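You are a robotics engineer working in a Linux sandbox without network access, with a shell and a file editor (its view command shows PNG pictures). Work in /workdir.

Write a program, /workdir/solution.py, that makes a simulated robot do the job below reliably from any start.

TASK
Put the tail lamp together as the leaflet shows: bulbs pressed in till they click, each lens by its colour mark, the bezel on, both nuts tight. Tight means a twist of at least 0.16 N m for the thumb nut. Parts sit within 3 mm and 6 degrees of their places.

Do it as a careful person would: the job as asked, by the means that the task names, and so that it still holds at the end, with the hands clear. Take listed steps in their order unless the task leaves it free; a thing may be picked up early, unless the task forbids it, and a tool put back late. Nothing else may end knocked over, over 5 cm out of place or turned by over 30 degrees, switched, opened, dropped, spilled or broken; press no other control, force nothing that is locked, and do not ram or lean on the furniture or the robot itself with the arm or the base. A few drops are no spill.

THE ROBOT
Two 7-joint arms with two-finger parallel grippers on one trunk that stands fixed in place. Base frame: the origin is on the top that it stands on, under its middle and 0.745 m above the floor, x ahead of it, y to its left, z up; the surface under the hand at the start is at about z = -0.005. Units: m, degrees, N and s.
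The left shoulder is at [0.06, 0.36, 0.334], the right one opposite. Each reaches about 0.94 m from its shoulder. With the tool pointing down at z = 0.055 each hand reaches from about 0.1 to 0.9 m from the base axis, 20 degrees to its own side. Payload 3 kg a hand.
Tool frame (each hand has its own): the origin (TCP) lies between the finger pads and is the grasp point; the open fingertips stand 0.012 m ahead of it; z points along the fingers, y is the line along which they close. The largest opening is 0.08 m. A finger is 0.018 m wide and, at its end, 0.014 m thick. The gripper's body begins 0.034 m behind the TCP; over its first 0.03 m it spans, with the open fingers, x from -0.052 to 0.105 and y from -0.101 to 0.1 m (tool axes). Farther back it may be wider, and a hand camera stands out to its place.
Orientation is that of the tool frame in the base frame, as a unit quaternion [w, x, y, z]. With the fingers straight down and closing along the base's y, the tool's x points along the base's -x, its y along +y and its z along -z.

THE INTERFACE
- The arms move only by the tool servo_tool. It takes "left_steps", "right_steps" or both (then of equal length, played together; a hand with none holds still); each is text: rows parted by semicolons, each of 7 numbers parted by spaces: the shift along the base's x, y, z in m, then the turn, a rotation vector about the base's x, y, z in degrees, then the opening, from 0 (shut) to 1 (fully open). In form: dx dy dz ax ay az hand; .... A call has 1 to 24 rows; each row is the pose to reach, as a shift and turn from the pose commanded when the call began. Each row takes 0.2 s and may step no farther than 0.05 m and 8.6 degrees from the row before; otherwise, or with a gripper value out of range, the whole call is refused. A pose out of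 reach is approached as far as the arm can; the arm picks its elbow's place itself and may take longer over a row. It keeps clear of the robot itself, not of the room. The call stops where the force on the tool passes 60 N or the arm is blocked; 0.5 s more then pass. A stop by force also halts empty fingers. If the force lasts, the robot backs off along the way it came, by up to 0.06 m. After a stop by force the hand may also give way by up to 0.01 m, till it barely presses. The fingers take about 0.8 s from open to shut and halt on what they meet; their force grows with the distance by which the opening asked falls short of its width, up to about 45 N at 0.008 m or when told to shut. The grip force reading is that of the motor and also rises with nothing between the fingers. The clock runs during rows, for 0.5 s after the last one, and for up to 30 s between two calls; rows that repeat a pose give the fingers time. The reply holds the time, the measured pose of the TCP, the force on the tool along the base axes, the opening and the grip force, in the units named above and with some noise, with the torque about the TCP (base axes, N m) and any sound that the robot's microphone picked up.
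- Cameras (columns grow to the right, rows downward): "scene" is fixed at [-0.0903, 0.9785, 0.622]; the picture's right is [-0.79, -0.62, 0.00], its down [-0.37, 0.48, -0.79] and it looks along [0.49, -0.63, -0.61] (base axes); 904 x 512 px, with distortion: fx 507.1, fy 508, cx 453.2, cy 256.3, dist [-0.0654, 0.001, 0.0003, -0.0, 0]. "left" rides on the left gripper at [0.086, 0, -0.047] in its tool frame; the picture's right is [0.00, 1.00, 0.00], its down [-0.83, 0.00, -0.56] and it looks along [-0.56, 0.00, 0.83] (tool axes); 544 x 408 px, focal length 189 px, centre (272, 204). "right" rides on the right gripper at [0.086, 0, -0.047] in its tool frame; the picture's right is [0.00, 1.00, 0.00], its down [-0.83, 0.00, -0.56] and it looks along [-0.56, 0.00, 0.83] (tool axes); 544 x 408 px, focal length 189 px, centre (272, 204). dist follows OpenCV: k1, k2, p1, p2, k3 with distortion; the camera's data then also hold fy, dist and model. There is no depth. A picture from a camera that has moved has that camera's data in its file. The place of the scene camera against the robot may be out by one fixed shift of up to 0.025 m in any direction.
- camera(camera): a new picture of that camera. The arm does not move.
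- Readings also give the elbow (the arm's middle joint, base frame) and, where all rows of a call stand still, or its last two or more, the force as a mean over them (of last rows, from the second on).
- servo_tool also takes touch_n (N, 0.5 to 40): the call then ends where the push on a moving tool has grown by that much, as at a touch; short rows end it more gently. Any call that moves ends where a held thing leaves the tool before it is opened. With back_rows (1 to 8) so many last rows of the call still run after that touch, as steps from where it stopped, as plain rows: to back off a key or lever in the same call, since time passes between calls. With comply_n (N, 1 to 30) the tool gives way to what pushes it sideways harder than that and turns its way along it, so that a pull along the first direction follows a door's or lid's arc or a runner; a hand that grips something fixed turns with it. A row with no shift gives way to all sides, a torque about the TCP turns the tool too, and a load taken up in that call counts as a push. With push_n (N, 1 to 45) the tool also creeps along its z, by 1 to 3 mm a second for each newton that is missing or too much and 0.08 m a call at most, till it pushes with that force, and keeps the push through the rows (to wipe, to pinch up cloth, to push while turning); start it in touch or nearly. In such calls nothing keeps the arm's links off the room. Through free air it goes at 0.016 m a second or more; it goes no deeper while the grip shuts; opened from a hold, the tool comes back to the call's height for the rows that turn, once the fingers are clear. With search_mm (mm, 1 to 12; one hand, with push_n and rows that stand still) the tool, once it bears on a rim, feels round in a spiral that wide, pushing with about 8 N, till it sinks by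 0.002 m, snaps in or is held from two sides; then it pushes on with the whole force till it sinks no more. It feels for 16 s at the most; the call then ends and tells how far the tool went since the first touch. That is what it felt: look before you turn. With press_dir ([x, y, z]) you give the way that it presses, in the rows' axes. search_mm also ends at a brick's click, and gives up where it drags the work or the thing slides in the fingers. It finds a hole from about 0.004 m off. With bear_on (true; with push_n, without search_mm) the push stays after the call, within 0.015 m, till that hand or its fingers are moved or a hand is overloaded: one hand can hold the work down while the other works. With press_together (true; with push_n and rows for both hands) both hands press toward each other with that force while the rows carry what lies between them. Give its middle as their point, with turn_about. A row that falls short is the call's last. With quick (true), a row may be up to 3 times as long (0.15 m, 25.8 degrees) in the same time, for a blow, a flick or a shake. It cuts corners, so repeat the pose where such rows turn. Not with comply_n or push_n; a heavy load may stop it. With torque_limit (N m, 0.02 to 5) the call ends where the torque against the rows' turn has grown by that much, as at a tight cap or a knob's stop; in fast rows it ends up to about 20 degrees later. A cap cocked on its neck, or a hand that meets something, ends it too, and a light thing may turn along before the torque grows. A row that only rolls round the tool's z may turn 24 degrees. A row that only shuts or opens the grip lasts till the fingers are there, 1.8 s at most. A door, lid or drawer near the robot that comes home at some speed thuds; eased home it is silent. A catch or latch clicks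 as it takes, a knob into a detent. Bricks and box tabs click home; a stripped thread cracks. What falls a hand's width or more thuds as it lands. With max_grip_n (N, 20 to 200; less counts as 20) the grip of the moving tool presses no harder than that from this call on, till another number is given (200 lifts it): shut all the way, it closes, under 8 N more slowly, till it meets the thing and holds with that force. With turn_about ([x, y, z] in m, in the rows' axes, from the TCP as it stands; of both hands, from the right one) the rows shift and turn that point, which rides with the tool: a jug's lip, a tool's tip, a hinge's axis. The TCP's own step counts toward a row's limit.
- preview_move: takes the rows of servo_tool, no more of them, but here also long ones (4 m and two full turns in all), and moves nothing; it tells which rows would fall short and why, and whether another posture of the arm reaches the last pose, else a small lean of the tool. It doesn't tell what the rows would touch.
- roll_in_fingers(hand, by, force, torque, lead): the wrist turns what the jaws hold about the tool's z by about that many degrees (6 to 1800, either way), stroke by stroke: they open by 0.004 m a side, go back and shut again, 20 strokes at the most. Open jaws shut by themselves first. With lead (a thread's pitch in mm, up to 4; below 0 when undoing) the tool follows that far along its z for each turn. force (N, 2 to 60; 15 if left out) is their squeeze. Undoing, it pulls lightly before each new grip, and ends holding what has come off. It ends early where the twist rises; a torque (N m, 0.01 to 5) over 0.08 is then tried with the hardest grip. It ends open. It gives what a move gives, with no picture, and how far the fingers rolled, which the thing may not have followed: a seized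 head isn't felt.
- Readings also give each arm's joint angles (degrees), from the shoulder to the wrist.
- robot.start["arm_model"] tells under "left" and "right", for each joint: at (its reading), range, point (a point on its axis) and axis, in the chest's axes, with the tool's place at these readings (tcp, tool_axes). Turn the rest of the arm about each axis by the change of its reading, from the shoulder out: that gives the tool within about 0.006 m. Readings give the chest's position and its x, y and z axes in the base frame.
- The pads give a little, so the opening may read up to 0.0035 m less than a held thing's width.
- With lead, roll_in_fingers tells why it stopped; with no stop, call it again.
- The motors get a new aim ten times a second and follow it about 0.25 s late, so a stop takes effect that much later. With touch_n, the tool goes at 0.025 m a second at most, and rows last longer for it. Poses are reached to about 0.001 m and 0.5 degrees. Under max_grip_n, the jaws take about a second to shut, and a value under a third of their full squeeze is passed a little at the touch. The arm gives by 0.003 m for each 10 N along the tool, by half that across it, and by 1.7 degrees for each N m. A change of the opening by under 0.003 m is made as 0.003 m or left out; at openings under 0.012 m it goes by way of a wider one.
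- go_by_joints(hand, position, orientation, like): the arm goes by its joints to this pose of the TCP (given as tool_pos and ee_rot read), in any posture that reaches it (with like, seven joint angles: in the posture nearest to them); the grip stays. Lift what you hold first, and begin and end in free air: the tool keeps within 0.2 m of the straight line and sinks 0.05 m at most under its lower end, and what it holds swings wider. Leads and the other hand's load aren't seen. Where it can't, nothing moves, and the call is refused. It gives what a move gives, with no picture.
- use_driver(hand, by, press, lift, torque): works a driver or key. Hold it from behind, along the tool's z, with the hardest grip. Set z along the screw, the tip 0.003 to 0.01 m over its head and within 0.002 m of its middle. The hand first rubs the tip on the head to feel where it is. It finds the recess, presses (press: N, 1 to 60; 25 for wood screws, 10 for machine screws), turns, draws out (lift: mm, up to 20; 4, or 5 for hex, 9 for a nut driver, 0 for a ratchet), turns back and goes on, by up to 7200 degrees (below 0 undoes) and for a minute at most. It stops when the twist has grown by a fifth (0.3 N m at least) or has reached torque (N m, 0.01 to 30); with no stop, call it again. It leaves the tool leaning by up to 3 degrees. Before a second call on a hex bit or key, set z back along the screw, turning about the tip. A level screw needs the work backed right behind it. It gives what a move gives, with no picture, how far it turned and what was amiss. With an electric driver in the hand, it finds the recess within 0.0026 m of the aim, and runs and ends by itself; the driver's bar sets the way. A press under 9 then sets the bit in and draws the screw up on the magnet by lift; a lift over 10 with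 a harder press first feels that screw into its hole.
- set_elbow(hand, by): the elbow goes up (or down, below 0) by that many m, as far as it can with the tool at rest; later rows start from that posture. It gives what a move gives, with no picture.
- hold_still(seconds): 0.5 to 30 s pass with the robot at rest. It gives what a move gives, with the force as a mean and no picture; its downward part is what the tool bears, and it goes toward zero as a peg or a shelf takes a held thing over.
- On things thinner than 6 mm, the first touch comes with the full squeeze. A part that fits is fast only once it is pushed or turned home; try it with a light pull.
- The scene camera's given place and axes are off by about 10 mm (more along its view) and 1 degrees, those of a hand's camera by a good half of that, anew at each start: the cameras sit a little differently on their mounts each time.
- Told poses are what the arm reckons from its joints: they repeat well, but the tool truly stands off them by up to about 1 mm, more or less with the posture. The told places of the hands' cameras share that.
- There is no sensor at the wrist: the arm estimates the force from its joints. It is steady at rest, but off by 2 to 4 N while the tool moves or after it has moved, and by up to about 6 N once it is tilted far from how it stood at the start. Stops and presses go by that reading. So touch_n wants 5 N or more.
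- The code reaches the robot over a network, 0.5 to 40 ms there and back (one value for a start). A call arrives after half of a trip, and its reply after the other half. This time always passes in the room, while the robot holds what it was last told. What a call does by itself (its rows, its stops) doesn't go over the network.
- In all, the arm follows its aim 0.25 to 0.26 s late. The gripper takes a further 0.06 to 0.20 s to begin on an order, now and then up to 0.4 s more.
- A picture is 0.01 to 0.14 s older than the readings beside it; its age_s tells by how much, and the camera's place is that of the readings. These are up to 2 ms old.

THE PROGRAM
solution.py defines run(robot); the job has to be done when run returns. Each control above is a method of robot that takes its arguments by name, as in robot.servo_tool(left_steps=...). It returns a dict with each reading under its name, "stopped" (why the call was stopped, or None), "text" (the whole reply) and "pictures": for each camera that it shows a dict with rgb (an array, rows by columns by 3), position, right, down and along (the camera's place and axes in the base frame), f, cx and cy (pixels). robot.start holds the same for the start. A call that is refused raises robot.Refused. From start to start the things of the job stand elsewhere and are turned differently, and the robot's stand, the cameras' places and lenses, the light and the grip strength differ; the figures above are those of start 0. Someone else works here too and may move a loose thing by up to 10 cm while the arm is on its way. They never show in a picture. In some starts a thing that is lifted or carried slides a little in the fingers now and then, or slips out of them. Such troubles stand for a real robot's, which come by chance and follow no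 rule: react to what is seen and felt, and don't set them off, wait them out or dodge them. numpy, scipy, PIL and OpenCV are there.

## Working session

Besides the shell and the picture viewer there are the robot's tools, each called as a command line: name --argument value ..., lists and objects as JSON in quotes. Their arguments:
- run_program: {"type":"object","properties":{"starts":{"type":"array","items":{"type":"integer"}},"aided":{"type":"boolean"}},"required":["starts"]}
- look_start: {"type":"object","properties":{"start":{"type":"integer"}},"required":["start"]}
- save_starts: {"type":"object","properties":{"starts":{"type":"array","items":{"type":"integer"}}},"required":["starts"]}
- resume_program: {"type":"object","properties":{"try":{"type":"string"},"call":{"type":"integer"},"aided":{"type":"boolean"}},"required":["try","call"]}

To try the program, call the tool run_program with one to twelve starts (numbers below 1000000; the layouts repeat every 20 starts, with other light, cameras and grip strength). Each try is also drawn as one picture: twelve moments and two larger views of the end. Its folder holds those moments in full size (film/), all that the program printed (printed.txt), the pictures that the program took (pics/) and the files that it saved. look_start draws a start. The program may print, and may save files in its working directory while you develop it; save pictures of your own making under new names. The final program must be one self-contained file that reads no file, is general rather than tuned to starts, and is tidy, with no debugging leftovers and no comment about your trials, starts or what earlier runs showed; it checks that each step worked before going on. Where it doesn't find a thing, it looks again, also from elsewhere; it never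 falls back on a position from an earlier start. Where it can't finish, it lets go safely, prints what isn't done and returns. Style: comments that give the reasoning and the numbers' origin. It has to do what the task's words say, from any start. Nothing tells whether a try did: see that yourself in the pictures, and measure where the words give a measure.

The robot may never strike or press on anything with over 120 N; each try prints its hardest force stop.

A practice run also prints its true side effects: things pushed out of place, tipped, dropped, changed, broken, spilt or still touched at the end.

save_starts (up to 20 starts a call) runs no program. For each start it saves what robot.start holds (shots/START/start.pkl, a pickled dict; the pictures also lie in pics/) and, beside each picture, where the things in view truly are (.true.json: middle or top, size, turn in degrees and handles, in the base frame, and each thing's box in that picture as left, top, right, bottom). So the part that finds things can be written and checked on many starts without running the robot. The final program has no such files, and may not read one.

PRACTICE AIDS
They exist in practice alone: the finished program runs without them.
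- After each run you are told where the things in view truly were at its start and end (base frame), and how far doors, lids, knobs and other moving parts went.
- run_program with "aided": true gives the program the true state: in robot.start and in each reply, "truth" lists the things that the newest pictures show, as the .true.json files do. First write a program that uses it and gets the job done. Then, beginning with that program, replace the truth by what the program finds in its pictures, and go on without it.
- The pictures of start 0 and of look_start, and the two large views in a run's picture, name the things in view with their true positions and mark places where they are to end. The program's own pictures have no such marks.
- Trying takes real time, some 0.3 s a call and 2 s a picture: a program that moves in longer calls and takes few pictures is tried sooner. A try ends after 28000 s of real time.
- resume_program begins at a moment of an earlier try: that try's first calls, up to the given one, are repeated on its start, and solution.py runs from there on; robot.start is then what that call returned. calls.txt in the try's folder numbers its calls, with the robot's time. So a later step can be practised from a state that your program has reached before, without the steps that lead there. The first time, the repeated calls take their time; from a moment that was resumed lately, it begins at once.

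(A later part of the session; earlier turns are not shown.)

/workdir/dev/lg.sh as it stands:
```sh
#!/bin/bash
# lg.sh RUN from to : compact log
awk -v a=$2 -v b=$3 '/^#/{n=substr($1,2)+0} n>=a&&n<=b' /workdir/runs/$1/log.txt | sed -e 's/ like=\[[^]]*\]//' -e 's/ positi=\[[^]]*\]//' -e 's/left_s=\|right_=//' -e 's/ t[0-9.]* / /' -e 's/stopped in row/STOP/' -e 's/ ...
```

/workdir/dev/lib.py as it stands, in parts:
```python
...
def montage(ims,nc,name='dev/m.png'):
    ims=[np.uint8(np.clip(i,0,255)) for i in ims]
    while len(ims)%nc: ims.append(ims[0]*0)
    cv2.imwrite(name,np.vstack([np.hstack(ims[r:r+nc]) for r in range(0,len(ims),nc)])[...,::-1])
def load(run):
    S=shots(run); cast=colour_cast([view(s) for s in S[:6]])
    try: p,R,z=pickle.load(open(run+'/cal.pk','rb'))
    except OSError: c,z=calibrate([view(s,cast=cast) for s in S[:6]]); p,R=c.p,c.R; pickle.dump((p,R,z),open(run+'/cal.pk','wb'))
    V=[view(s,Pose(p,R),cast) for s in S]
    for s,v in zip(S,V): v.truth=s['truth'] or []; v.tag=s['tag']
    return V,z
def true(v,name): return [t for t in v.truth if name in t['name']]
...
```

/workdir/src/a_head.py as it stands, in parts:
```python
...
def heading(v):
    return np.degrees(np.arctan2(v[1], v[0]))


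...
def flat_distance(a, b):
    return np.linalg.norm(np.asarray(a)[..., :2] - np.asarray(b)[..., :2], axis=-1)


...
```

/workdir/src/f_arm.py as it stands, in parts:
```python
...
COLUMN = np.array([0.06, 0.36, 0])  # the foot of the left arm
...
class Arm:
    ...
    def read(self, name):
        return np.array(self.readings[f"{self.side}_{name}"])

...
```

run_program --starts '[209,210,211,213,214,215,217,219]' --aided true

```text
start 209: the program ran to its end; ended at 1217 s after 780 calls; force stops 0; side effects: none; picture: runs/051_start209/film.png
truly, at the start (base frame, m): lamp body middle [0.312, 0.223, 0.015], turned 44.0 degrees; orange lens middle [0.314, 0.548, 0.024], turned -82.0 degrees; red lens middle [0.291, 0.716, 0.024], turned -82.0 degrees; white lens middle [0.312, 0.633, 0.024], turned -82.0 degrees; chrome bezel middle [0.323, -0.033, 0.011], turned 11.0 degrees; pearl bulb middle [0.207, 0.688, 0.012], turned 7.0 degrees; pearl bulb middle [0.204, 0.649, 0.021], turned -82.0 degrees; pearl bulb middle [0.245, 0.599, 0.012], turned 115.0 degrees; thumb nut middle [0.243, 0.457, 0.005], turned -6.0 degrees; thumb nut middle [0.318, -0.11, 0.009], turned -79.0 degrees; tail lamp leaflet middle [0.577, 0.242, 0.129], turned -80.0 degrees; black parts tray middle [0.329, -0.062, 0.003], turned -79.0 degrees; black parts tray middle [0.263, 0.626, 0.003], turned -82.0 degrees
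truly, at the end (base frame, m): lamp body middle [0.305, 0.222, 0.015], turned 49.0 degrees; orange lens middle [0.268, 0.179, 0.036], turned 171.0 degrees; red lens middle [0.305, 0.221, 0.036], turned -80.0 degrees; white lens middle [0.342, 0.264, 0.036], turned -43.0 degrees; chrome bezel middle [0.325, -0.035, 0.011], turned 13.0 degrees; thumb nut middle [0.243, 0.457, 0.005], turned -6.0 degrees; thumb nut middle [0.319, -0.111, 0.009], turned -79.0 degrees; black parts tray middle [0.263, 0.626, 0.003], turned -82.0 degrees; red t-shirt middle [0.366, -0.297, 0.025], its own corners (two of the hem, then the upper outer ends) [[0.388, -0.305, 0.002], [0.358, -0.295, 0.053], [0.266, -0.309, 0.001], [0.46, -0.282, 0.001]], the middle of its top edge [0.263, -0.224, 0.004], 23% lying open
calls 780 shots 107 cpu 93

start 210: the program ran to its end; ended at 1204 s after 717 calls; force stops 0; side effects: none; picture: runs/051_start210/film.png
truly, at the start (base frame, m): lamp body middle [0.404, 0.291, 0.01], turned -73.0 degrees; orange lens middle [0.41, 0.494, 0.019], turned -90.0 degrees; red lens middle [0.41, 0.664, 0.019], turned -90.0 degrees; white lens middle [0.42, 0.579, 0.019], turned -90.0 degrees; chrome bezel middle [0.37, -0.069, 0.006], turned 2.0 degrees; pearl bulb middle [0.247, 0.683, 0.006], turned -168.0 degrees; pearl bulb middle [0.284, 0.604, 0.006], turned -100.0 degrees; pearl bulb middle [0.33, 0.522, 0.006], turned 161.0 degrees; thumb nut middle [0.3, 0.464, 0.004], turned -34.0 degrees; thumb nut middle [0.352, -0.144, 0.004], turned -88.0 degrees; black parts tray middle [0.37, 0.579, -0.002], turned -90.0 degrees; tail lamp leaflet middle [0.612, 0.219, 0.123], turned -92.0 degrees; black parts tray middle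 [0.371, -0.099, -0.002], turned -88.0 degrees
truly, at the end (base frame, m): lamp body middle [0.396, 0.289, 0.01], turned -78.0 degrees; orange lens middle [0.384, 0.344, 0.031], turned -135.0 degrees; red lens middle [0.396, 0.289, 0.031], turned -123.0 degrees; white lens middle [0.408, 0.235, 0.031], turned -164.0 degrees; chrome bezel middle [0.369, -0.07, 0.006], turned 2.0 degrees; pearl bulb middle [0.384, 0.344, 0.027], turned -112.0 degrees; thumb nut middle [0.3, 0.464, 0.004], turned -34.0 degrees; thumb nut middle [0.353, -0.144, 0.004], turned -88.0 degrees; black parts tray middle [0.37, 0.579, -0.002], turned -90.0 degrees; red t-shirt middle [0.339, -0.335, 0.02], its own corners (two of the hem, then the upper outer ends) [[0.361, -0.345, -0.004], [0.332, -0.331, 0.048], [0.239, -0.334, -0.004], [0.435, -0.331, -0.004]], the middle of its top edge [0.248, -0.249, -0.002], 23% lying open; shallow basket middle [0.341, -0.321, 0.016], turned 0.0 degrees
calls 717 shots 117 cpu 107

start 211: the program ran to its end; ended at 1509 s after 974 calls; force stops 2, the hardest at 119 N; side effects: none; picture: runs/051_start211/film.png
truly, at the start (base frame, m): lamp body middle [0.283, 0.148, 0.018], turned 22.0 degrees; orange lens middle [0.357, 0.359, 0.027], turned -85.0 degrees; red lens middle [0.343, 0.528, 0.027], turned -85.0 degrees; white lens middle [0.36, 0.444, 0.027], turned -85.0 degrees; chrome bezel middle [0.329, -0.208, 0.014], turned 2.0 degrees; pearl bulb middle [0.285, 0.555, 0.015], turned 28.0 degrees; pearl bulb middle [0.254, 0.499, 0.015], turned -52.0 degrees; pearl bulb middle [0.298, 0.391, 0.015], turned 79.0 degrees; thumb nut middle [0.236, 0.318, 0.012], turned -57.0 degrees; thumb nut middle [0.312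, -0.284, 0.012], turned -88.0 degrees; tail lamp leaflet middle [0.586, 0.053, 0.132], turned -85.0 degrees; black parts tray middle [0.31, 0.44, 0.006], turned -85.0 degrees
truly, at the end (base frame, m): lamp body middle [0.282, 0.148, 0.018], turned 22.0 degrees; orange lens middle [0.23, 0.127, 0.039], turned 146.0 degrees; red lens middle [0.282, 0.147, 0.039], turned -24.0 degrees; white lens middle [0.334, 0.168, 0.039], turned -55.0 degrees; chrome bezel middle [0.282, 0.147, 0.022], turned -158.0 degrees; thumb nut middle [0.182, 0.108, 0.035], turned 156.0 degrees; thumb nut middle [0.312, -0.284, 0.012], turned -88.0 degrees; red t-shirt middle [0.354, -0.472, 0.028], its own corners (two of the hem, then the upper outer ends) [[0.376, -0.482, 0.005], [0.346, -0.47, 0.056], [0.253, -0.48, 0.004], [0.449, -0.462, 0.004]], the middle of its top edge [0.255, -0.394, 0.007], 23% lying open; shallow basket middle [0.354, -0.459, 0.024], turned 5.0 degrees; black parts tray middle [0.31, 0.44, 0.006], turned -85.0 degrees
calls 974 shots 128 cpu 125

start 213: the program ran to its end; ended at 1769 s after 1094 calls; force stops 0; side effects: none; picture: runs/051_start213/film.png
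truly, at the start (base frame, m): lamp body middle [0.309, 0.364, 0.012], turned -171.0 degrees; orange lens middle [0.314, 0.56, 0.021], turned -80.0 degrees; red lens middle [0.284, 0.727, 0.021], turned -80.0 degrees; white lens middle [0.309, 0.645, 0.021], turned -80.0 degrees; chrome bezel middle [0.32, 0.001, 0.008], turned 18.0 degrees; pearl bulb middle [0.172, 0.734, 0.008], turned 31.0 degrees; pearl bulb middle [0.159, 0.687, 0.008], turned 98.0 degrees; pearl bulb middle [0.167, 0.612, 0.008], turned 75.0 degrees; thumb nut middle [0.202, 0.503, 0.006], turned 53.0 degrees; thumb nut middle [0.324, -0.076, 0.006], turned -72.0 degrees; tail lamp leaflet middle [0.568, 0.337, 0.126], turned -80.0 degrees; black parts tray middle [0.329, -0.027, 0.0], turned -72.0 degrees; black parts tray middle [0.26, 0.636, 0.0], turned -80.0 degrees
truly, at the end (base frame, m): lamp body middle [0.315, 0.329, 0.012], turned -120.0 degrees; orange lens middle [0.344, 0.378, 0.033], turned -10.0 degrees; red lens middle [0.315, 0.33, 0.033], turned -80.0 degrees; white lens middle [0.287, 0.281, 0.033], turned -22.0 degrees; chrome bezel middle [0.316, 0.33, 0.016], turned -120.0 degrees; thumb nut middle [0.261, 0.236, 0.029], turned -49.0 degrees; thumb nut middle [0.37, 0.423, 0.029], turned 72.0 degrees; black parts tray middle [0.26, 0.636, 0.0], turned -80.0 degrees; tail lamp leaflet middle [0.568, 0.337, 0.126], turned -80.0 degrees
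calls 1094 shots 98 cpu 79

start 214: the program ran to its end; ended at 1185 s after 714 calls; force stops 0; side effects: none; picture: runs/051_start214/film.png
truly, at the start (base frame, m): lamp body middle [0.362, 0.235, 0.014], turned -78.0 degrees; orange lens middle [0.43, 0.452, 0.023], turned -94.0 degrees; red lens middle [0.441, 0.621, 0.023], turned -94.0 degrees; white lens middle [0.446, 0.536, 0.023], turned -94.0 degrees; chrome bezel middle [0.382, -0.107, 0.01], turned 1.0 degrees; pearl bulb middle [0.312, 0.625, 0.01], turned -135.0 degrees; pearl bulb middle [0.367, 0.558, 0.01], turned -12.0 degrees; pearl bulb middle [0.339, 0.507, 0.02], turned -94.0 degrees; thumb nut middle [0.271, 0.438, 0.008], turned 153.0 degrees; thumb nut middle [0.363, -0.183, 0.008], turned -89.0 degrees; black parts tray middle [0.396, 0.539, 0.002], turned -94.0 degrees; red t-shirt middle [0.308, -0.37, 0.024], its own corners (two of the hem, then the upper outer ends) [[0.329, -0.383, 0.001], [0.301, -0.367, 0.052], [0.208, -0.363, 0.0], [0.404, -0.373, 0.0]], the middle of its top edge [0.222, -0.279, 0.003], 23% lying open; shallow basket middle [0.311, -0.357, 0.02], turned -4.0 degrees
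truly, at the end (base frame, m): lamp body middle [0.362, 0.235, 0.014], turned -78.0 degrees; orange lens middle [0.351, 0.29, 0.035], turned 46.0 degrees; red lens middle [0.362, 0.235, 0.035], turned -128.0 degrees; white lens middle [0.374, 0.18, 0.035], turned -158.0 degrees; chrome bezel middle [0.382, -0.107, 0.01], turned 2.0 degrees; thumb nut middle [0.271, 0.438, 0.008], turned 153.0 degrees; thumb nut middle [0.363, -0.183, 0.008], turned -89.0 degrees; black parts tray middle [0.396, 0.539, 0.002], turned -94.0 degrees; red t-shirt middle [0.308, -0.37, 0.024], its own corners (two of the hem, then the upper outer ends) [[0.329, -0.383, 0.001], [0.301, -0.367, 0.052], [0.208, -0.363, 0.0], [0.404, -0.373, 0.0]], the middle of its top edge [0.222, -0.279, 0.003], 23% lying open; shallow basket middle [0.311, -0.357, 0.02], turned -4.0 degrees
calls 714 shots 108 cpu 91

start 215: the program ran to its end; ended at 1284 s after 817 calls; force stops 0; side effects: none; picture: runs/051_start215/film.png
truly, at the start (base frame, m): lamp body middle [0.308, 0.305, 0.012], turned 118.0 degrees; orange lens middle [0.304, 0.556, 0.021], turned -81.0 degrees; red lens middle [0.277, 0.724, 0.021], turned -81.0 degrees; white lens middle [0.3, 0.641, 0.021], turned -81.0 degrees; chrome bezel middle [0.35, 0.014, 0.008], turned 17.0 degrees; pearl bulb middle [0.13, 0.688, 0.008], turned -136.0 degrees; pearl bulb middle [0.224, 0.666, 0.008], turned -150.0 degrees; pearl bulb middle [0.171, 0.627, 0.008], turned -129.0 degrees; thumb nut middle [0.17, 0.503, 0.006], turned 59.0 degrees; thumb nut middle [0.353, -0.064, 0.006], turned -73.0 degrees; black parts tray middle [0.359, -0.015, 0.0], turned -73.0 degrees; black parts tray middle [0.251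, 0.634, 0.0], turned -81.0 degrees; tail lamp leaflet middle [0.574, 0.344, 0.126], turned -81.0 degrees; red t-shirt middle [0.394, -0.266, 0.022], its own corners (two of the hem, then the upper outer ends) [[0.418, -0.272, -0.001], [0.387, -0.263, 0.05], [0.295, -0.282, -0.002], [0.488, -0.245, -0.002]], the middle of its top edge [0.289, -0.197, 0.001], 23% lying open; shallow basket middle [0.393, -0.252, 0.018], turned 10.0 degrees
truly, at the end (base frame, m): lamp body middle [0.32, 0.316, 0.012], turned 108.0 degrees; orange lens middle [0.338, 0.263, 0.033], turned -121.0 degrees; red lens middle [0.32, 0.316, 0.033], turned -29.0 degrees; white lens middle [0.303, 0.369, 0.033], turned 20.0 degrees; chrome bezel middle [0.35, 0.013, 0.008], turned 18.0 degrees; thumb nut middle [0.17, 0.503, 0.006], turned 59.0 degrees; thumb nut middle [0.354, -0.064, 0.006], turned -73.0 degrees; black parts tray middle [0.251, 0.634, 0.0], turned -81.0 degrees; tail lamp leaflet middle [0.574, 0.344, 0.126], turned -81.0 degrees
calls 817 shots 104 cpu 76

start 217: the program ran to its end; ended at 1270 s after 813 calls; force stops 0; side effects: none; picture: runs/051_start217/film.png
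truly, at the start (base frame, m): lamp body middle [0.295, 0.29, 0.014], turned 155.0 degrees; orange lens middle [0.323, 0.559, 0.023], turned -80.0 degrees; red lens middle [0.292, 0.726, 0.023], turned -80.0 degrees; white lens middle [0.317, 0.644, 0.023], turned -80.0 degrees; chrome bezel middle [0.408, -0.004, 0.01], turned 5.0 degrees; pearl bulb middle [0.158, 0.729, 0.01], turned -18.0 degrees; pearl bulb middle [0.238, 0.64, 0.01], turned -143.0 degrees; pearl bulb middle [0.187, 0.558, 0.01], turned -127.0 degrees; thumb nut middle [0.195, 0.505, 0.008], turned 55.0 degrees; thumb nut middle [0.395, -0.081, 0.008], turned -85.0 degrees; tail lamp leaflet middle [0.577, 0.306, 0.128], turned -83.0 degrees; black parts tray middle [0.411, -0.034, 0.002], turned -85.0 degrees; black parts tray middle [0.268, 0.635, 0.002], turned -80.0 degrees
truly, at the end (base frame, m): lamp body middle [0.348, 0.291, 0.014], turned 120.0 degrees; orange lens middle [0.375, 0.243, 0.035], turned -82.0 degrees; red lens middle [0.348, 0.291, 0.035], turned -26.0 degrees; white lens middle [0.32, 0.34, 0.035], turned 26.0 degrees; chrome bezel middle [0.41, -0.006, 0.01], turned 4.0 degrees; thumb nut middle [0.195, 0.505, 0.008], turned 55.0 degrees; black parts tray middle [0.268, 0.635, 0.002], turned -80.0 degrees; red t-shirt middle [0.367, -0.287, 0.024], its own corners (two of the hem, then the upper outer ends) [[0.39, -0.295, 0.0], [0.36, -0.285, 0.052], [0.268, -0.299, 0.0], [0.462, -0.272, 0.0]], the middle of its top edge [0.266, -0.213, 0.002], 23% lying open; tail lamp leaflet middle [0.577, 0.306, 0.128], turned -83.0 degrees
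calls 813 shots 104 cpu 78

start 219: the program ran to its end; ended at 1234 s after 766 calls; force stops 0; side effects: none; picture: runs/051_start219/film.png
truly, at the start (base frame, m): lamp body middle [0.324, 0.169, 0.011], turned -129.0 degrees; orange lens middle [0.449, 0.381, 0.02], turned -94.0 degrees; red lens middle [0.461, 0.551, 0.02], turned -94.0 degrees; white lens middle [0.465, 0.466, 0.02], turned -94.0 degrees; chrome bezel middle [0.362, -0.181, 0.007], turned -10.0 degrees; pearl bulb middle [0.314, 0.581, 0.007], turned -74.0 degrees; pearl bulb middle [0.3, 0.467, 0.007], turned 161.0 degrees; pearl bulb middle [0.358, 0.438, 0.017], turned -94.0 degrees; thumb nut middle [0.353, 0.375, 0.005], turned -94.0 degrees; black parts tray middle [0.415, 0.469, -0.001], turned -94.0 degrees; black parts tray middle [0.357, -0.211, -0.001], turned -100.0 degrees
truly, at the end (base frame, m): lamp body middle [0.323, 0.17, 0.011], turned -129.0 degrees; orange lens middle [0.358, 0.213, 0.032], turned 176.0 degrees; red lens middle [0.323, 0.17, 0.032], turned 131.0 degrees; white lens middle [0.288, 0.126, 0.032], turned 166.0 degrees; chrome bezel middle [0.323, 0.17, 0.015], turned 51.0 degrees; thumb nut middle [0.39, 0.254, 0.028], turned -14.0 degrees; thumb nut middle [0.255, 0.086, 0.028], turned -132.0 degrees; red t-shirt middle [0.297, -0.44, 0.021], its own corners (two of the hem, then the upper outer ends) [[0.317, -0.453, -0.002], [0.29, -0.435, 0.049], [0.197, -0.427, -0.003], [0.393, -0.447, -0.003]], the middle of its top edge [0.215, -0.344, 0.0], 23% lying open; black parts tray middle [0.415, 0.469, -0.001], turned -94.0 degrees; shallow basket middle [0.3, -0.427, 0.017], turned -6.0 degrees
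calls 766 shots 82 cpu 71
```

```bash
cd /workdir && python dev/sm.py '051*' | grep -E "^---|thumb|bezel|Not f|The tail|!|\[#" | grep -v 'moved into the open' | cut -c1-260
```

```text
--- 051_start209
bezel: g2.5 r0.47 h84 h85 b0.53 h72 s26.4 h36[0.4, -0.2, 4.9, -0.1, 0.3] !#479 the bezel has shifted in the fingers.
bezel: F4/5.1 g2.4 r0.47 h84[-0.2, -0.2, 1.9, 0.5, 0.1] h85[-0.1, 0.1, 2.1, 0.4, 0.2] h76[-0.2, 0.1, 1.9, 0.3, 0.1] s27.4 h36[-0.2, -0.5, 0.5, 0.9, -1.0] !#561 the bezel has shifted in the fingers.
bezel: F3/4.9 g3.0 r0.47 h82[0.1, -0.2, 2.3, 0.2, 0.1] h84[-0.0, -0.3, 1.7, 0.3, 0.2] b0.5 h71[-0.1, 0.2, 2.0, 0.2, 0.3] s27.3 h38[0.3, 0.1, 2.2, 0.1, 0.4] !#643 the bezel has shifted in the fingers.
bezel: F4/4.9 g2.8 r0.47 h82 h85[-0.2, -0.1, 2.2, 0.3, 0.2] h73 s26.8 h38[-0.1, -0.4, 2.3, 0.5, 0.1] !#725 the bezel has shifted in the fingers.
bezel: F5/5.2 g3.5 r0.47 [#776 LEFT TOOL] !#776 the bezel has slipped out of the fingers.
Not fitted: 1 bezel, 2 thumb nut.
--- 051_start210
bezel: g3.8 r0.53 h73 h77[0.5, -0.3, 2.3, 0.1, -0.5] h53[0.2, -0.5, 2.2, -0.2, -0.8] s27.0 h30[1.2, -0.3, -9.6, 10.9, -1.2] !#465 the bezel has shifted in the fingers.
bezel: F11/1.7 g4.0 r0.53 h74[-0.4, -0.8, 1.8, 0.0, -0.3] h75[-0.2, -0.8, 1.5, 0.1, -0.3] h52[-0.1, -0.6, 1.5, -0.0, -0.1] s27.1 h27[-0.9, -0.9, -1.2, 4.1, 0.1] !#531 the bezel has shifted in the fingers.
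bezel: F9/1.7 g3.8 r0.53 [#574 LEFT TOOL] !#580 the bezel has slipped out of the fingers.
bezel: F9/1.1 g3.2 r0.53 h73 h79 h52[0.6, -0.6, 2.3, -0.1, -0.3] s27.2 h25[0.0, -0.2, -0.9, 4.9, -1.2] !#640 the bezel has shifted in the fingers.
bezel: F11/1.3 g4.0 r0.53 h76[0.5, -0.7, 1.9, -0.2, -0.3] h79[0.5, -0.9, 2.0, -0.2, -0.3] h52[0.6, -0.8, 1.9, -0.6, 0.0] s27.4 h25[9.5, -0.2, -3.9, -0.9, 0.1] !#706 the bezel has shifted in the fingers.
Not fitted: 1 bezel, 2 thumb nut.
--- 051_start211
bezel: g4.0 r0.63 h86[-0.3, 0.1, 2.1, -0.1, -0.3] h88[-0.2, -0.2, 2.3, -0.1, -0.3] h83[-0.4, -0.4, 2.3, -0.0, -0.1] s27.2 h48[-0.3, -0.4, 1.4, 0.8, -0.6] s13.8 s3.8 F79/0.5
thumb: !#550 the left hand was held up on its way.
thumb: F0/4.6 !#573 the left hand was held up on its way.
thumb: F0/7.6 fo0.14 !#606 the thumb nut is not where it was.
thumb: F0/3.7 fo0.43 g5.9 r0.54 fo0.35 !#645 the thumb nut is not where it was.
thumb: F0/8.0 g-11.5 r0.18 h72[0.1, -0.1, 14.2, -0.2, 0.1] h69[0.2, 0.1, 14.1, -0.3, 0.1] s6.0......................ooooooooooXXXX F75/0.6
thumb: !#858 no thumb nut is to be seen.
thumb: F0/4.7 !#886 no thumb nut is to be seen.
thumb: F0/4.7 fo0.12 !#918 the thumb nut is not where it was.
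thumb: F0/11.0 fo0.36 !#952 the thumb nut is not where it was.
thumb: F0/4.7 !#972 no thumb nut is to be seen.
Not fitted: 1 thumb nut.
--- 051_start213
orang: fo0.07 !#327 the orange lens is not where it was.
bezel: g3.5 r0.44 h79 h87 h79[0.2, 0.1, 2.3, -0.1, -0.1] s27.5 h42[0.2, 0.1, 2.5, -0.4, 0.6] !#539 the bezel has shifted in the fingers.
bezel: F13/4.1 g2.1 r0.44 h78[0.7, 0.2, 2.2, 0.1, -0.2] h87[0.6, 0.0, 2.4, 0.1, -0.0] h74[0.8, 0.2, 2.3, -0.1, 0.0] s26.8 h41[1.0, -0.0, 2.0, 0.5, -0.4] !#621 the bezel has shifted in the fingers.
bezel: F3/2.7 g1.3 r0.44 h73[5.5, 0.1, 1.7, -0.3, 0.0] h84[5.3, -0.0, 2.1, -0.2, 0.0] h73[5.6, 0.0, 2.1, -0.2, 0.2] s27.1 h46[5.4, 0.0, 2.4, -0.4, -0.2] s13.8 s4.0 F78/0.5
thumb: g6.6 r0.51 h78 h82 s5.8...............1o......oooooooXXXX F81/0.5
thumb: g-2.7 r0.20 h76[-0.1, -0.1, 14.2, -0.1, 0.1] h79[-0.0, 0.2, 14.6, -0.3, 0.1] s10.4 s10.3 SEARCH[4.7, -3.5, -4.7].......1o.......1o......oooXoooXXXX F76/0.3
The tail lamp is assembled.
--- 051_start214
bezel: g3.7 r0.57 h79[0.2, 0.0, 2.3, 0.0, -0.1] h82[0.2, 0.2, 2.4, 0.0, -0.0] h66[0.1, 0.1, 2.4, 0.0, 0.0] s26.7 h36[0.3, 0.1, 2.4, 0.2, 0.7] !#439 the bezel has shifted in the fingers.
bezel: F11/6.6 g3.9 r0.57 h80 h83 h69[0.5, 0.0, 2.2, 0.1, -0.4] s27.1 h40[0.3, 0.2, 2.6, 0.6, -0.1] !#505 the bezel has shifted in the fingers.
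bezel: F15/1.7 g3.6 r0.57 h81[-0.5, -0.1, 2.2, 0.1, -0.0] h85[-0.1, -0.3, 2.3, 0.1, -0.1] h70[0.1, -0.1, 2.0, 0.2, 0.0] s27.2 h39[-0.1, -0.1, 1.9, 0.3, -0.0] !#571 the bezel has shifted in the fingers.
bezel: F15/5.0 g3.8 r0.57 h75[-0.8, -0.1, 1.7, 0.2, -0.1] h80[-0.9, 0.0, 1.8, 0.2, -0.2] h69[0.0, -0.0, 1.3, 0.3, 0.1] s26.8 h37[-0.0, -0.7, -7.6, 8.2, -0.5] !#637 the bezel has shifted in the fingers.
bezel: F9/3.8 g4.0 r0.57 h78[-0.1, -0.2, 1.9, -0.1, -0.1] h82[-0.1, -0.3, 2.1, 0.0, 0.0] h66[-0.5, 0.1, 2.3, -0.2, 0.1] s27.0 h38[-0.1, 0.2, 2.9, -0.7, 1.3] !#703 the bezel has shifted in the fingers.
Not fitted: 1 bezel, 2 thumb nut.
--- 051_start215
bezel: g4.0 r0.45 h77[0.1, 0.4, 2.4, -0.2, -0.1] h79[-0.1, 0.2, 2.2, -0.1, -0.1] h60[0.3, -0.1, 2.1, -0.1, -0.1] s27.6 h29[0.3, 0.3, 2.1, 0.1, 0.1] !#470 the bezel has shifted in the fingers.
bezel: F9/3.4 g3.9 r0.45 h74[0.2, 0.2, 1.7, -0.1, -0.3] h79[0.3, 0.4, 1.7, 0.0, -0.2] h62[0.5, 0.1, 1.7, 0.1, -0.4] s26.9 h28[0.2, 0.3, 2.1, 0.1, 0.2] !#552 the bezel has shifted in the fingers.
bezel: F9/1.0 g3.8 r0.45 h74[0.1, 0.1, 1.5, 0.3, -0.0] h80[0.5, 0.1, 1.3, 0.2, -0.1] h62[0.2, 0.1, 1.4, 0.1, -0.2] s26.9 h27[0.6, 0.2, 1.7, -0.1, -0.5] !#634 the bezel has shifted in the fingers.
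bezel: F8/5.7 g1.8 r0.45 h77[-1.0, 0.4, 2.3, -0.1, -0.2] h81[-0.9, 0.3, 2.3, 0.0, -0.2] h62[-0.4, 0.1, 1.7, 0.0, -0.2] s26.7 h31[-0.3, 0.1, 1.8, 0.1, -0.1] !#716 the bezel has shifted in the fingers.
bezel: F5/5.7 g3.1 r0.45 h75[0.1, 0.1, 2.1, -0.3, 0.1] h79[-0.1, 0.2, 1.9, -0.2, 0.1] h60[0.2, 0.2, 1.7, -0.2, -0.0] s27.2 h27[0.2, 0.1, 1.5, 0.3, -0.2] !#798 the bezel has shifted in the fingers.
Not fitted: 1 bezel, 2 thumb nut.
--- 051_start217
bezel: g3.7 r0.50 h77[0.5, -0.0, 2.0, -0.0, 0.1] h82[-0.0, -0.2, 1.8, 0.0, 0.2] h61[0.2, -0.0, 2.0, 0.0, 0.2] s27.1 h32[-0.3, -0.2, 2.2, 0.0, -0.1] !#464 the bezel has shifted in the fingers.
bezel: F7/5.2 g3.9 r0.51 h76[0.3, -0.2, 1.6, 0.0, 0.2] h82[-0.2, -0.2, 1.8, 0.1, 0.2] h57[0.1, 0.0, 1.8, 0.1, 0.3] s26.8 h32[-1.2, 0.4, -7.9, 0.4, -0.6] !#546 the bezel has shifted in the fingers.
bezel: F10/1.8 g3.5 r0.51 h76[0.2, -0.0, 1.6, 0.0, 0.1] h83[0.4, -0.1, 1.4, 0.0, 0.1] h58[-0.0, -0.0, 1.4, 0.0, -0.1] s27.0 h35[-0.3, 0.2, -9.2, 0.3, 1.6] !#628 the bezel has shifted in the fingers.
bezel: F12/1.3 g3.7 r0.51 h72[-0.0, -0.0, 1.7, -0.1, 0.5] h80[-0.0, -0.0, 1.7, -0.1, 0.3] h62[-0.1, -0.2, 1.3, -0.0, 0.3] s27.0 h31[-0.7, -0.2, 1.6, 0.3, 0.3] !#712 the bezel has shifted in the fingers.
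bezel: F14/1.5 g3.6 r0.51 h78[0.5, 0.2, 2.2, 0.2, 0.1] h82[0.2, -0.0, 1.8, 0.2, 0.0] h62[0.5, -0.1, 2.0, 0.2, 0.0] s27.0 h30[-0.1, 0.3, 2.2, 0.2, 0.0] !#794 the bezel has shifted in the fingers.
Not fitted: 1 bezel, 2 thumb nut.
--- 051_start219
red: fo0.07 !#263 the red lens is not where it was.
bezel: g3.9 r0.62 h80[-0.4, 0.1, 1.6, 0.4, -0.2] h82[-0.5, -0.1, 1.7, 0.4, -0.2] h71[-0.4, 0.1, 1.5, 0.3, -0.2] s26.7 h45[-0.3, -0.0, 1.6, 0.4, 0.1] s13.7 s4.4 F83/0.4
thumb: g6.6 r0.29 h79 h83 s5.7......................oooooXXXX F88/0.3
thumb: !#564 no thumb nut is to be seen.
thumb: F0/5.7 !#584 no thumb nut is to be seen.
thumb: F0/8.0 g6.6 r0.67 h82 h86 s5.0......................oooooXXXX F87/0.4
The tail lamp is assembled.
```

```bash
cd /workdir && dev/lg.sh 051_start211 534 553 250; dev/lg.sh 051_start211 562 575 250 | grep -v 'go_by'; grep -E 'sight thumb' runs/051_start211/log.txt runs/051_start219/log.txt | cut -c1-260; grep -n -E '60 N|passed' runs/051_start211/log.txt | cut -c1-300
```

```text
#534 l 1x[0 0 0 0 0 0 0.84] max_gr=200 -> [0.2826 0.1475 0.0295] F[-0.9 -2.2 -0.3] Tz-0.08 g0.0677/0.0 q[24 27 30 144 132 -18 -50]  
#535 l 5x[0 0 0.0842 0 0 0 0.84] -> [0.2815 0.1474 0.1141] F[-0.8 -1.8 -2.4] Tz-0.04 g0.0677/0.0 q[-2 18 54 143 150 -29 -69]  
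#536 l 2x[0.0003 -0.0001 0 0.22 0.19 -11.39 0.84] -> [0.2825 0.1476 0.1137] F[0.1 -1.5 -1.3] Tz0.09 g0.0677/0.0 q[-5 19 58 144 147 -30 -78]  
#538 shot 69
  body 0.68 [-0.5  0.4 -0.1  0.   0.   0.1]
  filled 0.79 0.86 [ 0.1 -0.5  0.1] 0.3
    truth chrome bezel [0.283, 0.148, 0.022] err [-1.1  0.1  1.3] tilt 0 0.0 yaw -158.0 21.6
== thumb nut
#539 l 1x[0 0 0 0 0 0 0.48] max_gr=200 -> [0.2826 0.1472 0.1137] F[-0.3 -0.5 -0.8] Tz0.08 g0.0386/0.0 q[-5 19 58 144 146 -30 -78]  
#540 l 2x[-0.0307 0.0293 0.0063 0 0 0 0.48] -> [0.2515 0.1768 0.1194] F[-0.3 -1.2 -0.6] Tz-0.19 g0.0386/0.0 q[-15 12 66 151 155 -26 -85]  
#541 go_by l -> [0.2231 0.1512 0.1196] F[-0.1 0.0 -1.2] Tz0.14 g0.0386/0.1 q[2 10 56 150 161 -26 -92]  
#542 go_by l -> [0.2894 0.1574 0.1154] F[-1.8 0.0 -0.6] Tz0.03 g0.0386/0.1 q[9 7 48 152 138 -19 -86]  
#543 go_by l -> [0.3369 0.1406 0.1224] F[-2.3 -1.7 -2.2] Tz0.03 g0.0386/0.1 q[16 5 41 155 115 -13 -79]  
#544 go_by l -> [0.3584 0.1135 0.1318] F[0.3 -1.9 -1.0] Tz0.01 g0.0386/0.1 q[22 1 34 158 88 -6 -68]  
#545 go_by l -> [0.3531 0.0869 0.1378] F[-1.9 -1.5 0.4] Tz0.06 g0.0386/0.0 q[21 -1 33 160 68 1 -64]  
#546 go_by l -> [0.3292 0.0713 0.1373] F[-0.9 -0.7 -1.4] Tz-0.07 g0.0386/0.0 q[37 -4 17 163 46 8 -58]  
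#547 go_by l -> [0.2965 0.0746 0.1314] F[-0.6 -2.3 0.0] Tz0.19 g0.0386/0.1 q[44 -6 9 165 24 14 -52]  
#548 go_by l -> [0.2659 0.0962 0.1234] F[-0.2 -2.0 0.8] Tz-0.03 g0.0386/0.0 q[51 -9 1 168 0 21 -45]  
#549 go_by l -> [0.388 0.2916 0.1249] F[-0.6 -1.9 -0.5] Tz0.08 g0.0386/0.1 q[12 -9 0 168 0 22 -160]  
#550 l 10x[0.2874 -0.06 -0.01 -1.71 12.89 0 0.48] -> [0.5232 0.2627 0.1196] F[-1.7 -1.7 0.6] Tz-0.07 g0.0386/0.0 q[12 12 0 138 4 36 -164] STOP 7 passed i
Setback: the left hand was held up on its way.
#552 l 5x[-0.1354 0.0284 0.0054 0.89 -6.61 0 0.48] -> [0.3871 0.2912 0.1252] F[0.4 -0.9 -0.1] Tz-0.02 g0.0386/0.0 q[12 -10 0 168 0 21 -160] 
#553 go_by l -> [0.2258 0.7013 0.2403] F[0.0 -2.3 -0.9] Tz-0.19 g0.0386/0.1 q[-61 -7 -2 138 -2 73 -2] 
#564 shot 73
#567 shot 74
#570 shot 75
  sight thumb nut [(0.69, [0.2361, 0.3157, 0.0136], 0), (0.44, [0.6711, 0.2684, 0.0116], 56), (0.31, [0.0138, 0.5876, 0.0116], 56)]
  sight ring [(0.84, [0.2483, 0.5293, 0.0146], 0), (0.83, [0.2587, 0.3995, 0.0146], 0), (0.82, [0.2534, 0.4645, 0.0146], 0)]
== thumb nut
  filled 0.0 0.0 [ 1.  -1.8 -4.1] 0.3
    truth thumb nut [0.236, 0.318, 0.012] err [ -54.3 -211.2   24.5] tilt 0 0.0 yaw -57.0 21.6
#571 l 1x[0 0 0 0 0 0 0.48] max_gr=200 -> [0.3029 0.1081 0.24] F[-0.3 -2.4 0.0] Tz-0.13 g0.0386/0.0 q[44 -28 2 161 2 46 75] 
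#573 l 10x[0.2822 -0.0419 -0.01 -3.24 12.59 0 0.48] -> [0.5421 0.2896 0.1262] F[-2.6 0.2 1.7] Tz0.07 g0.0385/0.0 q[11 12 -4 136 8 37 -166] STOP 7 passed i
Setback: the left hand was held up on its way.
#575 l 6x[-0.1506 0.022 -0.0012 3.32 -5.73 0.11 0.48] -> [0.3916 0.3114 0.1249] F[-0.3 -1.0 1.5] Tz-0.02 g0.0386/0.0 q[11 -9 -3 168 -3 22 -156] 
runs/051_start211/log.txt:  sight thumb nut [(0.7, [0.2359, 0.3162, 0.0136], 0), (0.66, [0.3092, -0.2847, 0.0136], 0), (0.52, [0.6727, 0.233, 0.0116], 56), (0.48, [0.671, 0.2573, 0.0116], 56), (0.42, [-0.0008, 0.8911, 0.0116], 56), (0.35, [0.0127, 0.5882, 0.01
runs/051_start211/log.txt:  sight thumb nut [(0.67, [0.2359, 0.3154, 0.0136], 0), (0.4, [0.0008, 0.5819, 0.0118], 90), (0.31, [0.6691, 0.2718, 0.0116], 56), (0.31, [0.1846, 0.824, 0.0116], 56)]
runs/051_start211/log.txt:  sight thumb nut [(0.69, [0.2362, 0.3157, 0.0136], 0)]
runs/051_start211/log.txt:  sight thumb nut [(0.67, [0.2362, 0.3163, 0.0136], 0), (0.5, [0.6729, 0.2312, 0.0116], 56), (0.49, [0.6744, 0.213, 0.0116], 56), (0.47, [0.6703, 0.2637, 0.0116], 56), (0.47, [0.0144, 0.5814, 0.0118], 90), (0.4, [-0.0009, 0.8791, 0.01
runs/051_start211/log.txt:  sight thumb nut [(0.69, [0.2361, 0.3157, 0.0136], 0), (0.44, [0.6711, 0.2684, 0.0116], 56), (0.31, [0.0138, 0.5876, 0.0116], 56)]
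runs/051_start211/log.txt:  sight thumb nut [(0.67, [0.236, 0.316, 0.0136], 0), (0.48, [0.007, 0.5809, 0.0118], 90), (0.39, [0.1245, 0.8927, 0.0116], 56), (0.34, [-0.0013, 0.8803, 0.0116], 56)]
runs/051_start211/log.txt:  sight thumb nut [(0.7, [0.2357, 0.3164, 0.0136], 0), (0.48, [0.0125, 0.8918, 0.0116], 56), (0.32, [0.013, 0.5876, 0.0118], 90), (0.3, [0.1925, 0.8078, 0.0116], 56)]
runs/051_start211/log.txt:  sight thumb nut [(0.7, [0.2359, 0.3154, 0.0136], 0)]
runs/051_start211/log.txt:  sight thumb nut [(0.33, [0.0017, 0.5892, 0.0118], 90)]
runs/051_start211/log.txt:  sight thumb nut [(0.46, [0.0134, 0.5813, 0.0118], 90), (0.41, [-0.0001, 0.88, 0.0116], 56), (0.38, [0.173, 0.8972, 0.0116], 56), (0.32, [0.1199, 0.8934, 0.0116], 56)]
runs/051_start211/log.txt:  sight thumb nut [(0.48, [-0.001, 0.8914, 0.0116], 56), (0.36, [0.0133, 0.588, 0.0118], 90), (0.3, [0.1933, 0.8079, 0.0116], 56)]
runs/051_start211/log.txt:  sight thumb nut [(0.36, [0.0029, 0.5864, 0.0116], 56)]
runs/051_start219/log.txt:  sight thumb nut [(0.89, [0.329, -0.2514, 0.0053], 0), (0.82, [0.3534, 0.3747, 0.0053], 0), (0.42, [0.1746, 0.8534, 0.0033], 56), (0.41, [0.0193, 0.5042, 0.0033], 56), (0.32, [0.1871, 0.6606, 0.0035], 90), (0.31, [0.0413, 0.6769, 0.0
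runs/051_start219/log.txt:  sight thumb nut [(0.84, [0.3536, 0.3747, 0.0053], 0), (0.36, [0.5262, 0.6236, 0.0035], 90), (0.35, [0.467, 0.6302, 0.0035], 90), (0.32, [0.4374, 0.848, 0.0013], 180), (0.31, [0.2812, 0.8969, 0.0033], 56)]
runs/051_start219/log.txt:  sight thumb nut [(0.81, [0.3535, 0.3747, 0.0053], 0), (0.41, [0.163, 0.8694, 0.0033], 56), (0.36, [0.5266, 0.6239, 0.0035], 90), (0.3, [0.1355, 0.667, 0.0035], 90), (0.3, [0.1868, 0.6611, 0.0035], 90)]
runs/051_start219/log.txt:  sight thumb nut [(0.31, [0.4415, 0.843, 0.0013], 0)]
runs/051_start219/log.txt:  sight thumb nut [(0.88, [0.3289, -0.2511, 0.0053], 0), (0.36, [0.0425, 0.6768, 0.0035], 90), (0.33, [0.604, 0.6147, 0.0035], 90), (0.3, [0.0165, 0.815, 0.0033], 56), (0.3, [0.2409, 0.6549, 0.0035], 90)]
669:#550 t813.9 servo l left_s=10x[0.2874 -0.06 -0.01 -1.71 12.89 0 0.48] -> [0.5232 0.2627 0.1196] F[-1.7 -1.7 0.6] Tz-0.07 g0.0386/0.0 q[12 12 0 138 4 36 -164] stopped in row 7 (left hand): the force on the tool passed i stops so far: 1, the hardest at 60 N
671:#552 t817.0 servo l left_s=5x[-0.1354 0.0284 0.0054 0.89 -6.61 0 0.48] -> [0.3871 0.2912 0.1252] F[0.4 -0.9 -0.1] Tz-0.02 g0.0386/0.0 q[12 -10 0 168 0 21 -160]  stops so far: 1, the hardest at 60 N
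672:#553 t821.4 go_by l positi=[0.227 0.702 0.24] like=[-64.0 -9.0 0.0 168.0 0.0 21.0 -4.0] -> [0.2258 0.7013 0.2403] F[0.0 -2.3 -0.9] Tz-0.19 g0.0386/0.1 q[-61 -7 -2 138 -2 73 -2]  stops so far: 1, the hardest at 60 N
674:#556 t824.3 go_by l positi=[0.392 0.544 0.24] like=[-29.0 -9.0 0.0 168.0 0.0 21.0 -4.0] -> [0.3927 0.5437 0.2403] F[-0.2 -1.6 -1.0] Tz-0.25 g0.0386/0.1 q[-30 -7 1 138 -1 74 -3]  stops so far: 1, the hardest at 60 N
676:#559 t827.7 go_by l positi=[0.408 0.323 0.24] like=[6.0 -9.0 0.0 168.0 0.0 21.0 -4.0] -> [0.4084 0.3241 0.2398] F[-3.3 -0.8 -1.4] Tz-0.37 g0.0386/0.1 q[2 -8 5 140 -1 78 -3]  stops so far: 1, the hardest at 60 N
678:#562 t830.5 go_by l positi=[0.347 0.111 0.24] like=[41.0 -9.0 0.0 168.0 0.0 21.0 -4.0] -> [0.3464 0.1109 0.2394] F[-0.8 -0.6 0.0] Tz-0.19 g0.0386/0.0 q[36 -7 6 138 -1 73 -3]  stops so far: 1, the hardest at 60 N
680:#565 t833.5 go_by l positi=[0.367 -0.132 0.24] like=[58.0 -9.0 0.0 168.0 0.0 21.0 -4.0] -> [0.3671 -0.1316 0.24] F[-0.1 -0.5 0.1] Tz0.01 g0.0386/0.1 q[62 26 -5 93 0 86 -5]  stops so far: 1, the hardest at 60 N
682:#568 t838.0 go_by l positi=[0.303 0.108 0.24] like=[46.0 -9.0 0.0 168.0 0.0 21.0 76.0] -> [0.3029 0.1081 0.2399] F[-0.3 -2.5 0.1] Tz-0.12 g0.0386/0.1 q[44 -28 2 161 2 46 75]  stops so far: 1, the hardest at 60 N
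689:#571 t847.0 servo l left_s=1x[0 0 0 0 0 0 0.48] max_gr=200 -> [0.3029 0.1081 0.24] F[-0.3 -2.4 0.0] Tz-0.13 g0.0386/0.0 q[44 -28 2 161 2 46 75]  stops so far: 1, the hardest at 60 N
690:#572 t853.2 go_by l positi=[0.391 0.311 0.125] like=[8.438 -9.0 0.0 168.0 0.0 21.0 -157.115] -> [0.3913 0.3106 0.1251] F[0.3 -0.6 -0.6] Tz-0.08 g0.0386/0.0 q[12 -10 -4 168 -2 21 -156]  stops so far: 1, the hardest at 60 N
691:#573 t855.0 servo l left_s=10x[0.2822 -0.0419 -0.01 -3.24 12.59 0 0.48] -> [0.5421 0.2896 0.1262] F[-2.6 0.2 1.7] Tz0.07 g0.0385/0.0 q[11 12 -4 136 8 37 -166] stopped in row 7 (left hand): the force on the tool passed i stops so far: 2, the hardest at 119 N
```

```bash
cd /workdir && cat > /tmp/a.py <<'EOF'
exec(open('dev/lib.py').read())
V,z=load('runs/051_start211')
montage([V[i].rgb for i in range(6)],3)
EOF
python /tmp/a.py; ls runs/051_start211/film
```

```text
00_0s.png
01_59s.png
02_92s.png
03_146s.png
04_234s.png
05_365s.png
06_505s.png
07_697s.png
08_866s.png
09_1068s.png
10_1251s.png
11_1509s.png
```

View /workdir/dev/m.png

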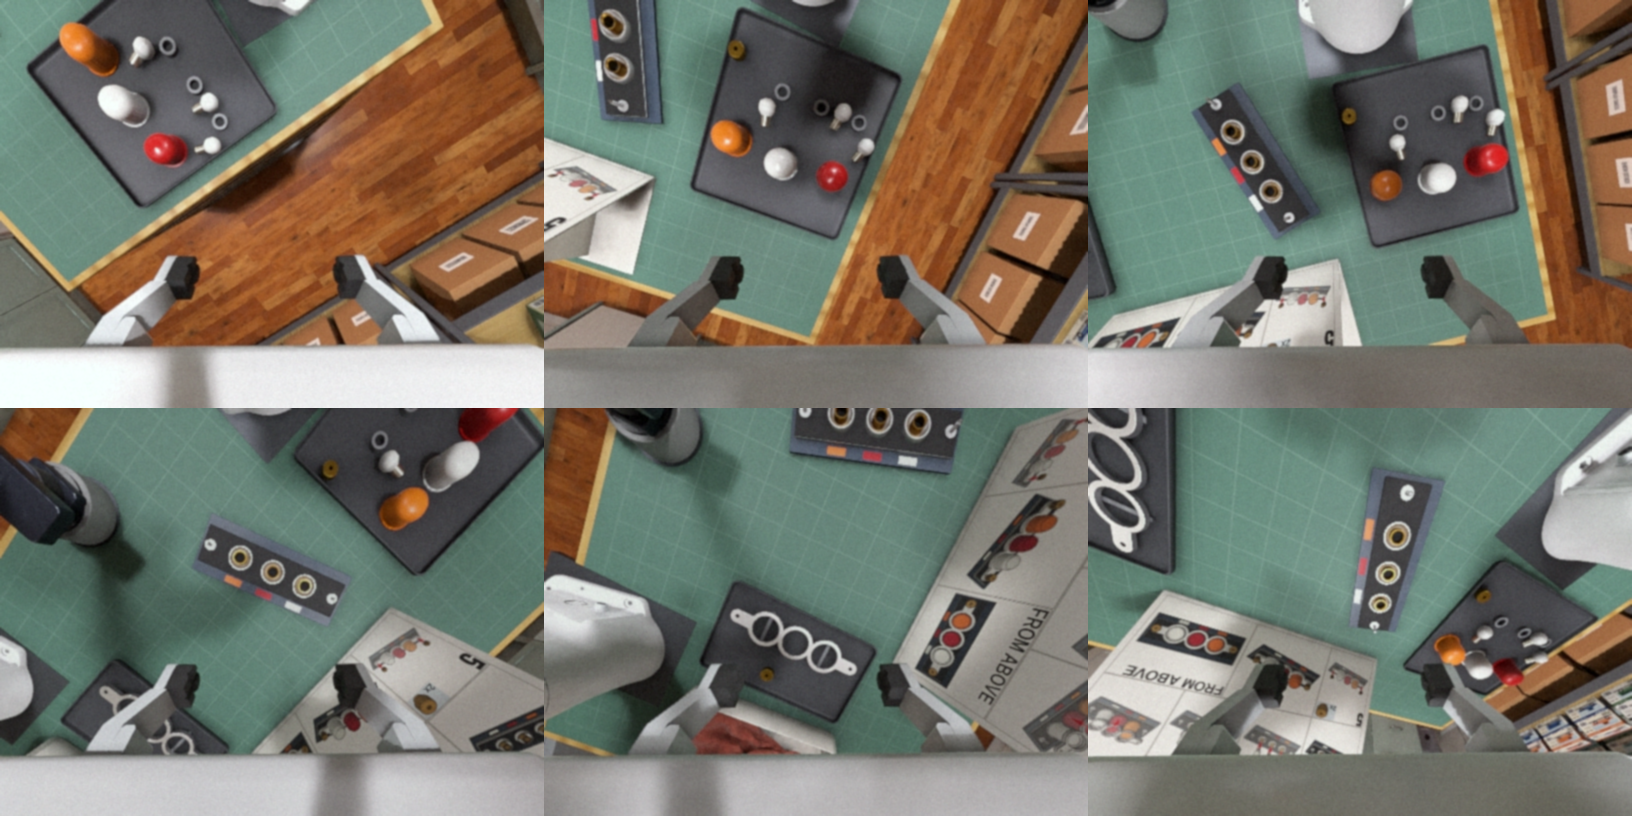

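```bash
cd /workdir && cat > /tmp/a.py <<'EOF'
exec(open('dev/lib.py').read())
V,z=load('runs/051_start211'); last=None
for v in V:
    for t in true(v,'leaflet'):
        k=(t['centre'],t['yaw'],t['tilt'])
        if k!=last: print(v.tag,k,t.get('size'))
        last=k
names={}
for v in V:
    for t in v.truth: names.setdefault(t['name'],(t['centre'],t.get('size')))
for n,v in names.items(): print(n,v)
# all layouts: where things lie against the left column
rows=[]
for f in sorted(glob.glob('shots/*/'),key=lambda s:int(s.split('/')[1])):
    T={}
    for j in glob.glob(f+'**/*.true.json',recursive=True):
        d=json.load(open(j)); d=d if isinstance(d,list) else d.get('things',d)
        for t in d: T[t['name'],tuple(t['centre'])]=t
    s=f.split('/')[1]
    for (n,c),t in T.items():
        if 'nut' in n and c[1]<.1: s+=f" nut az{heading(c-COLUMN):.0f} r{flat_distance(c,COLUMN):.2f}"
        if 'bezel' in n: s+=f" bez az{heading(c-COLUMN):.0f} r{flat_distance(c,COLUMN):.2f}"
        if 'basket' in n: s+=f" basket {c[:2]}"
    print(s)
EOF
python /tmp/a.py
```

```text
#13 ([0.586, 0.053, 0.132], -85.0, 0) [0.42, 0.193, 0.265]
#561 ([0.586, 0.053, 0.132], -86.0, 0) [0.42, 0.193, 0.265]
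#584 ([0.599, 0.05, 0.132], -87.0, 0) [0.42, 0.193, 0.265]
lamp body ([0.283, 0.148, 0.018], [0.256, 0.096, 0.038])
orange lens ([0.357, 0.359, 0.027], [0.052, 0.052, 0.048])
red lens ([0.343, 0.528, 0.027], [0.052, 0.052, 0.048])
white lens ([0.36, 0.444, 0.027], [0.052, 0.052, 0.048])
chrome bezel ([0.329, -0.208, 0.014], [0.238, 0.059, 0.008])
pearl bulb ([0.285, 0.555, 0.015], [0.025, 0.025, 0.041])
thumb nut ([0.236, 0.318, 0.012], [0.024, 0.024, 0.018])
red t-shirt ([0.354, -0.472, 0.028], None)
shallow basket ([0.354, -0.459, 0.024], [0.29, 0.215, 0.05])
black parts tray ([0.31, 0.44, 0.006], [0.27, 0.29, 0.014])
tail lamp leaflet ([0.586, 0.053, 0.132], [0.42, 0.193, 0.265])
picking tray ([0.221, 0.448, -0.141], [0.2, 0.2, 0.012])
0 bez az-49 r0.50 nut az-55 r0.55
1 bez az-50 r0.49 nut az-56 r0.55 basket (0.364, -0.262)
2 bez az-57 r0.49 nut az-62 r0.55
3 bez az-49 r0.58 nut az-55 r0.63
4 bez az-62 r0.58 nut az-66 r0.64
5 bez az-58 r0.53 nut az-63 r0.58
6 bez az-63 r0.60 nut az-69 r0.64
7 bez az-66 r0.61
8 bez az-54 r0.47 nut az-60 r0.53
9 bez az-56 r0.47 nut az-61 r0.54
10 bez az-54 r0.53 nut az-60 r0.58
11 bez az-65 r0.63 nut az-69 r0.69
12 bez az-59 r0.54 nut az-65 r0.60
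13 bez az-54 r0.44 nut az-59 r0.51
14 bez az-55 r0.57 nut az-61 r0.62
15 bez az-50 r0.45 nut az-55 r0.52
16 bez az-58 r0.54 nut az-63 r0.59
17 bez az-46 r0.50 nut az-53 r0.55
18 bez az-54 r0.54 nut az-60 r0.59
19 bez az-61 r0.62
```

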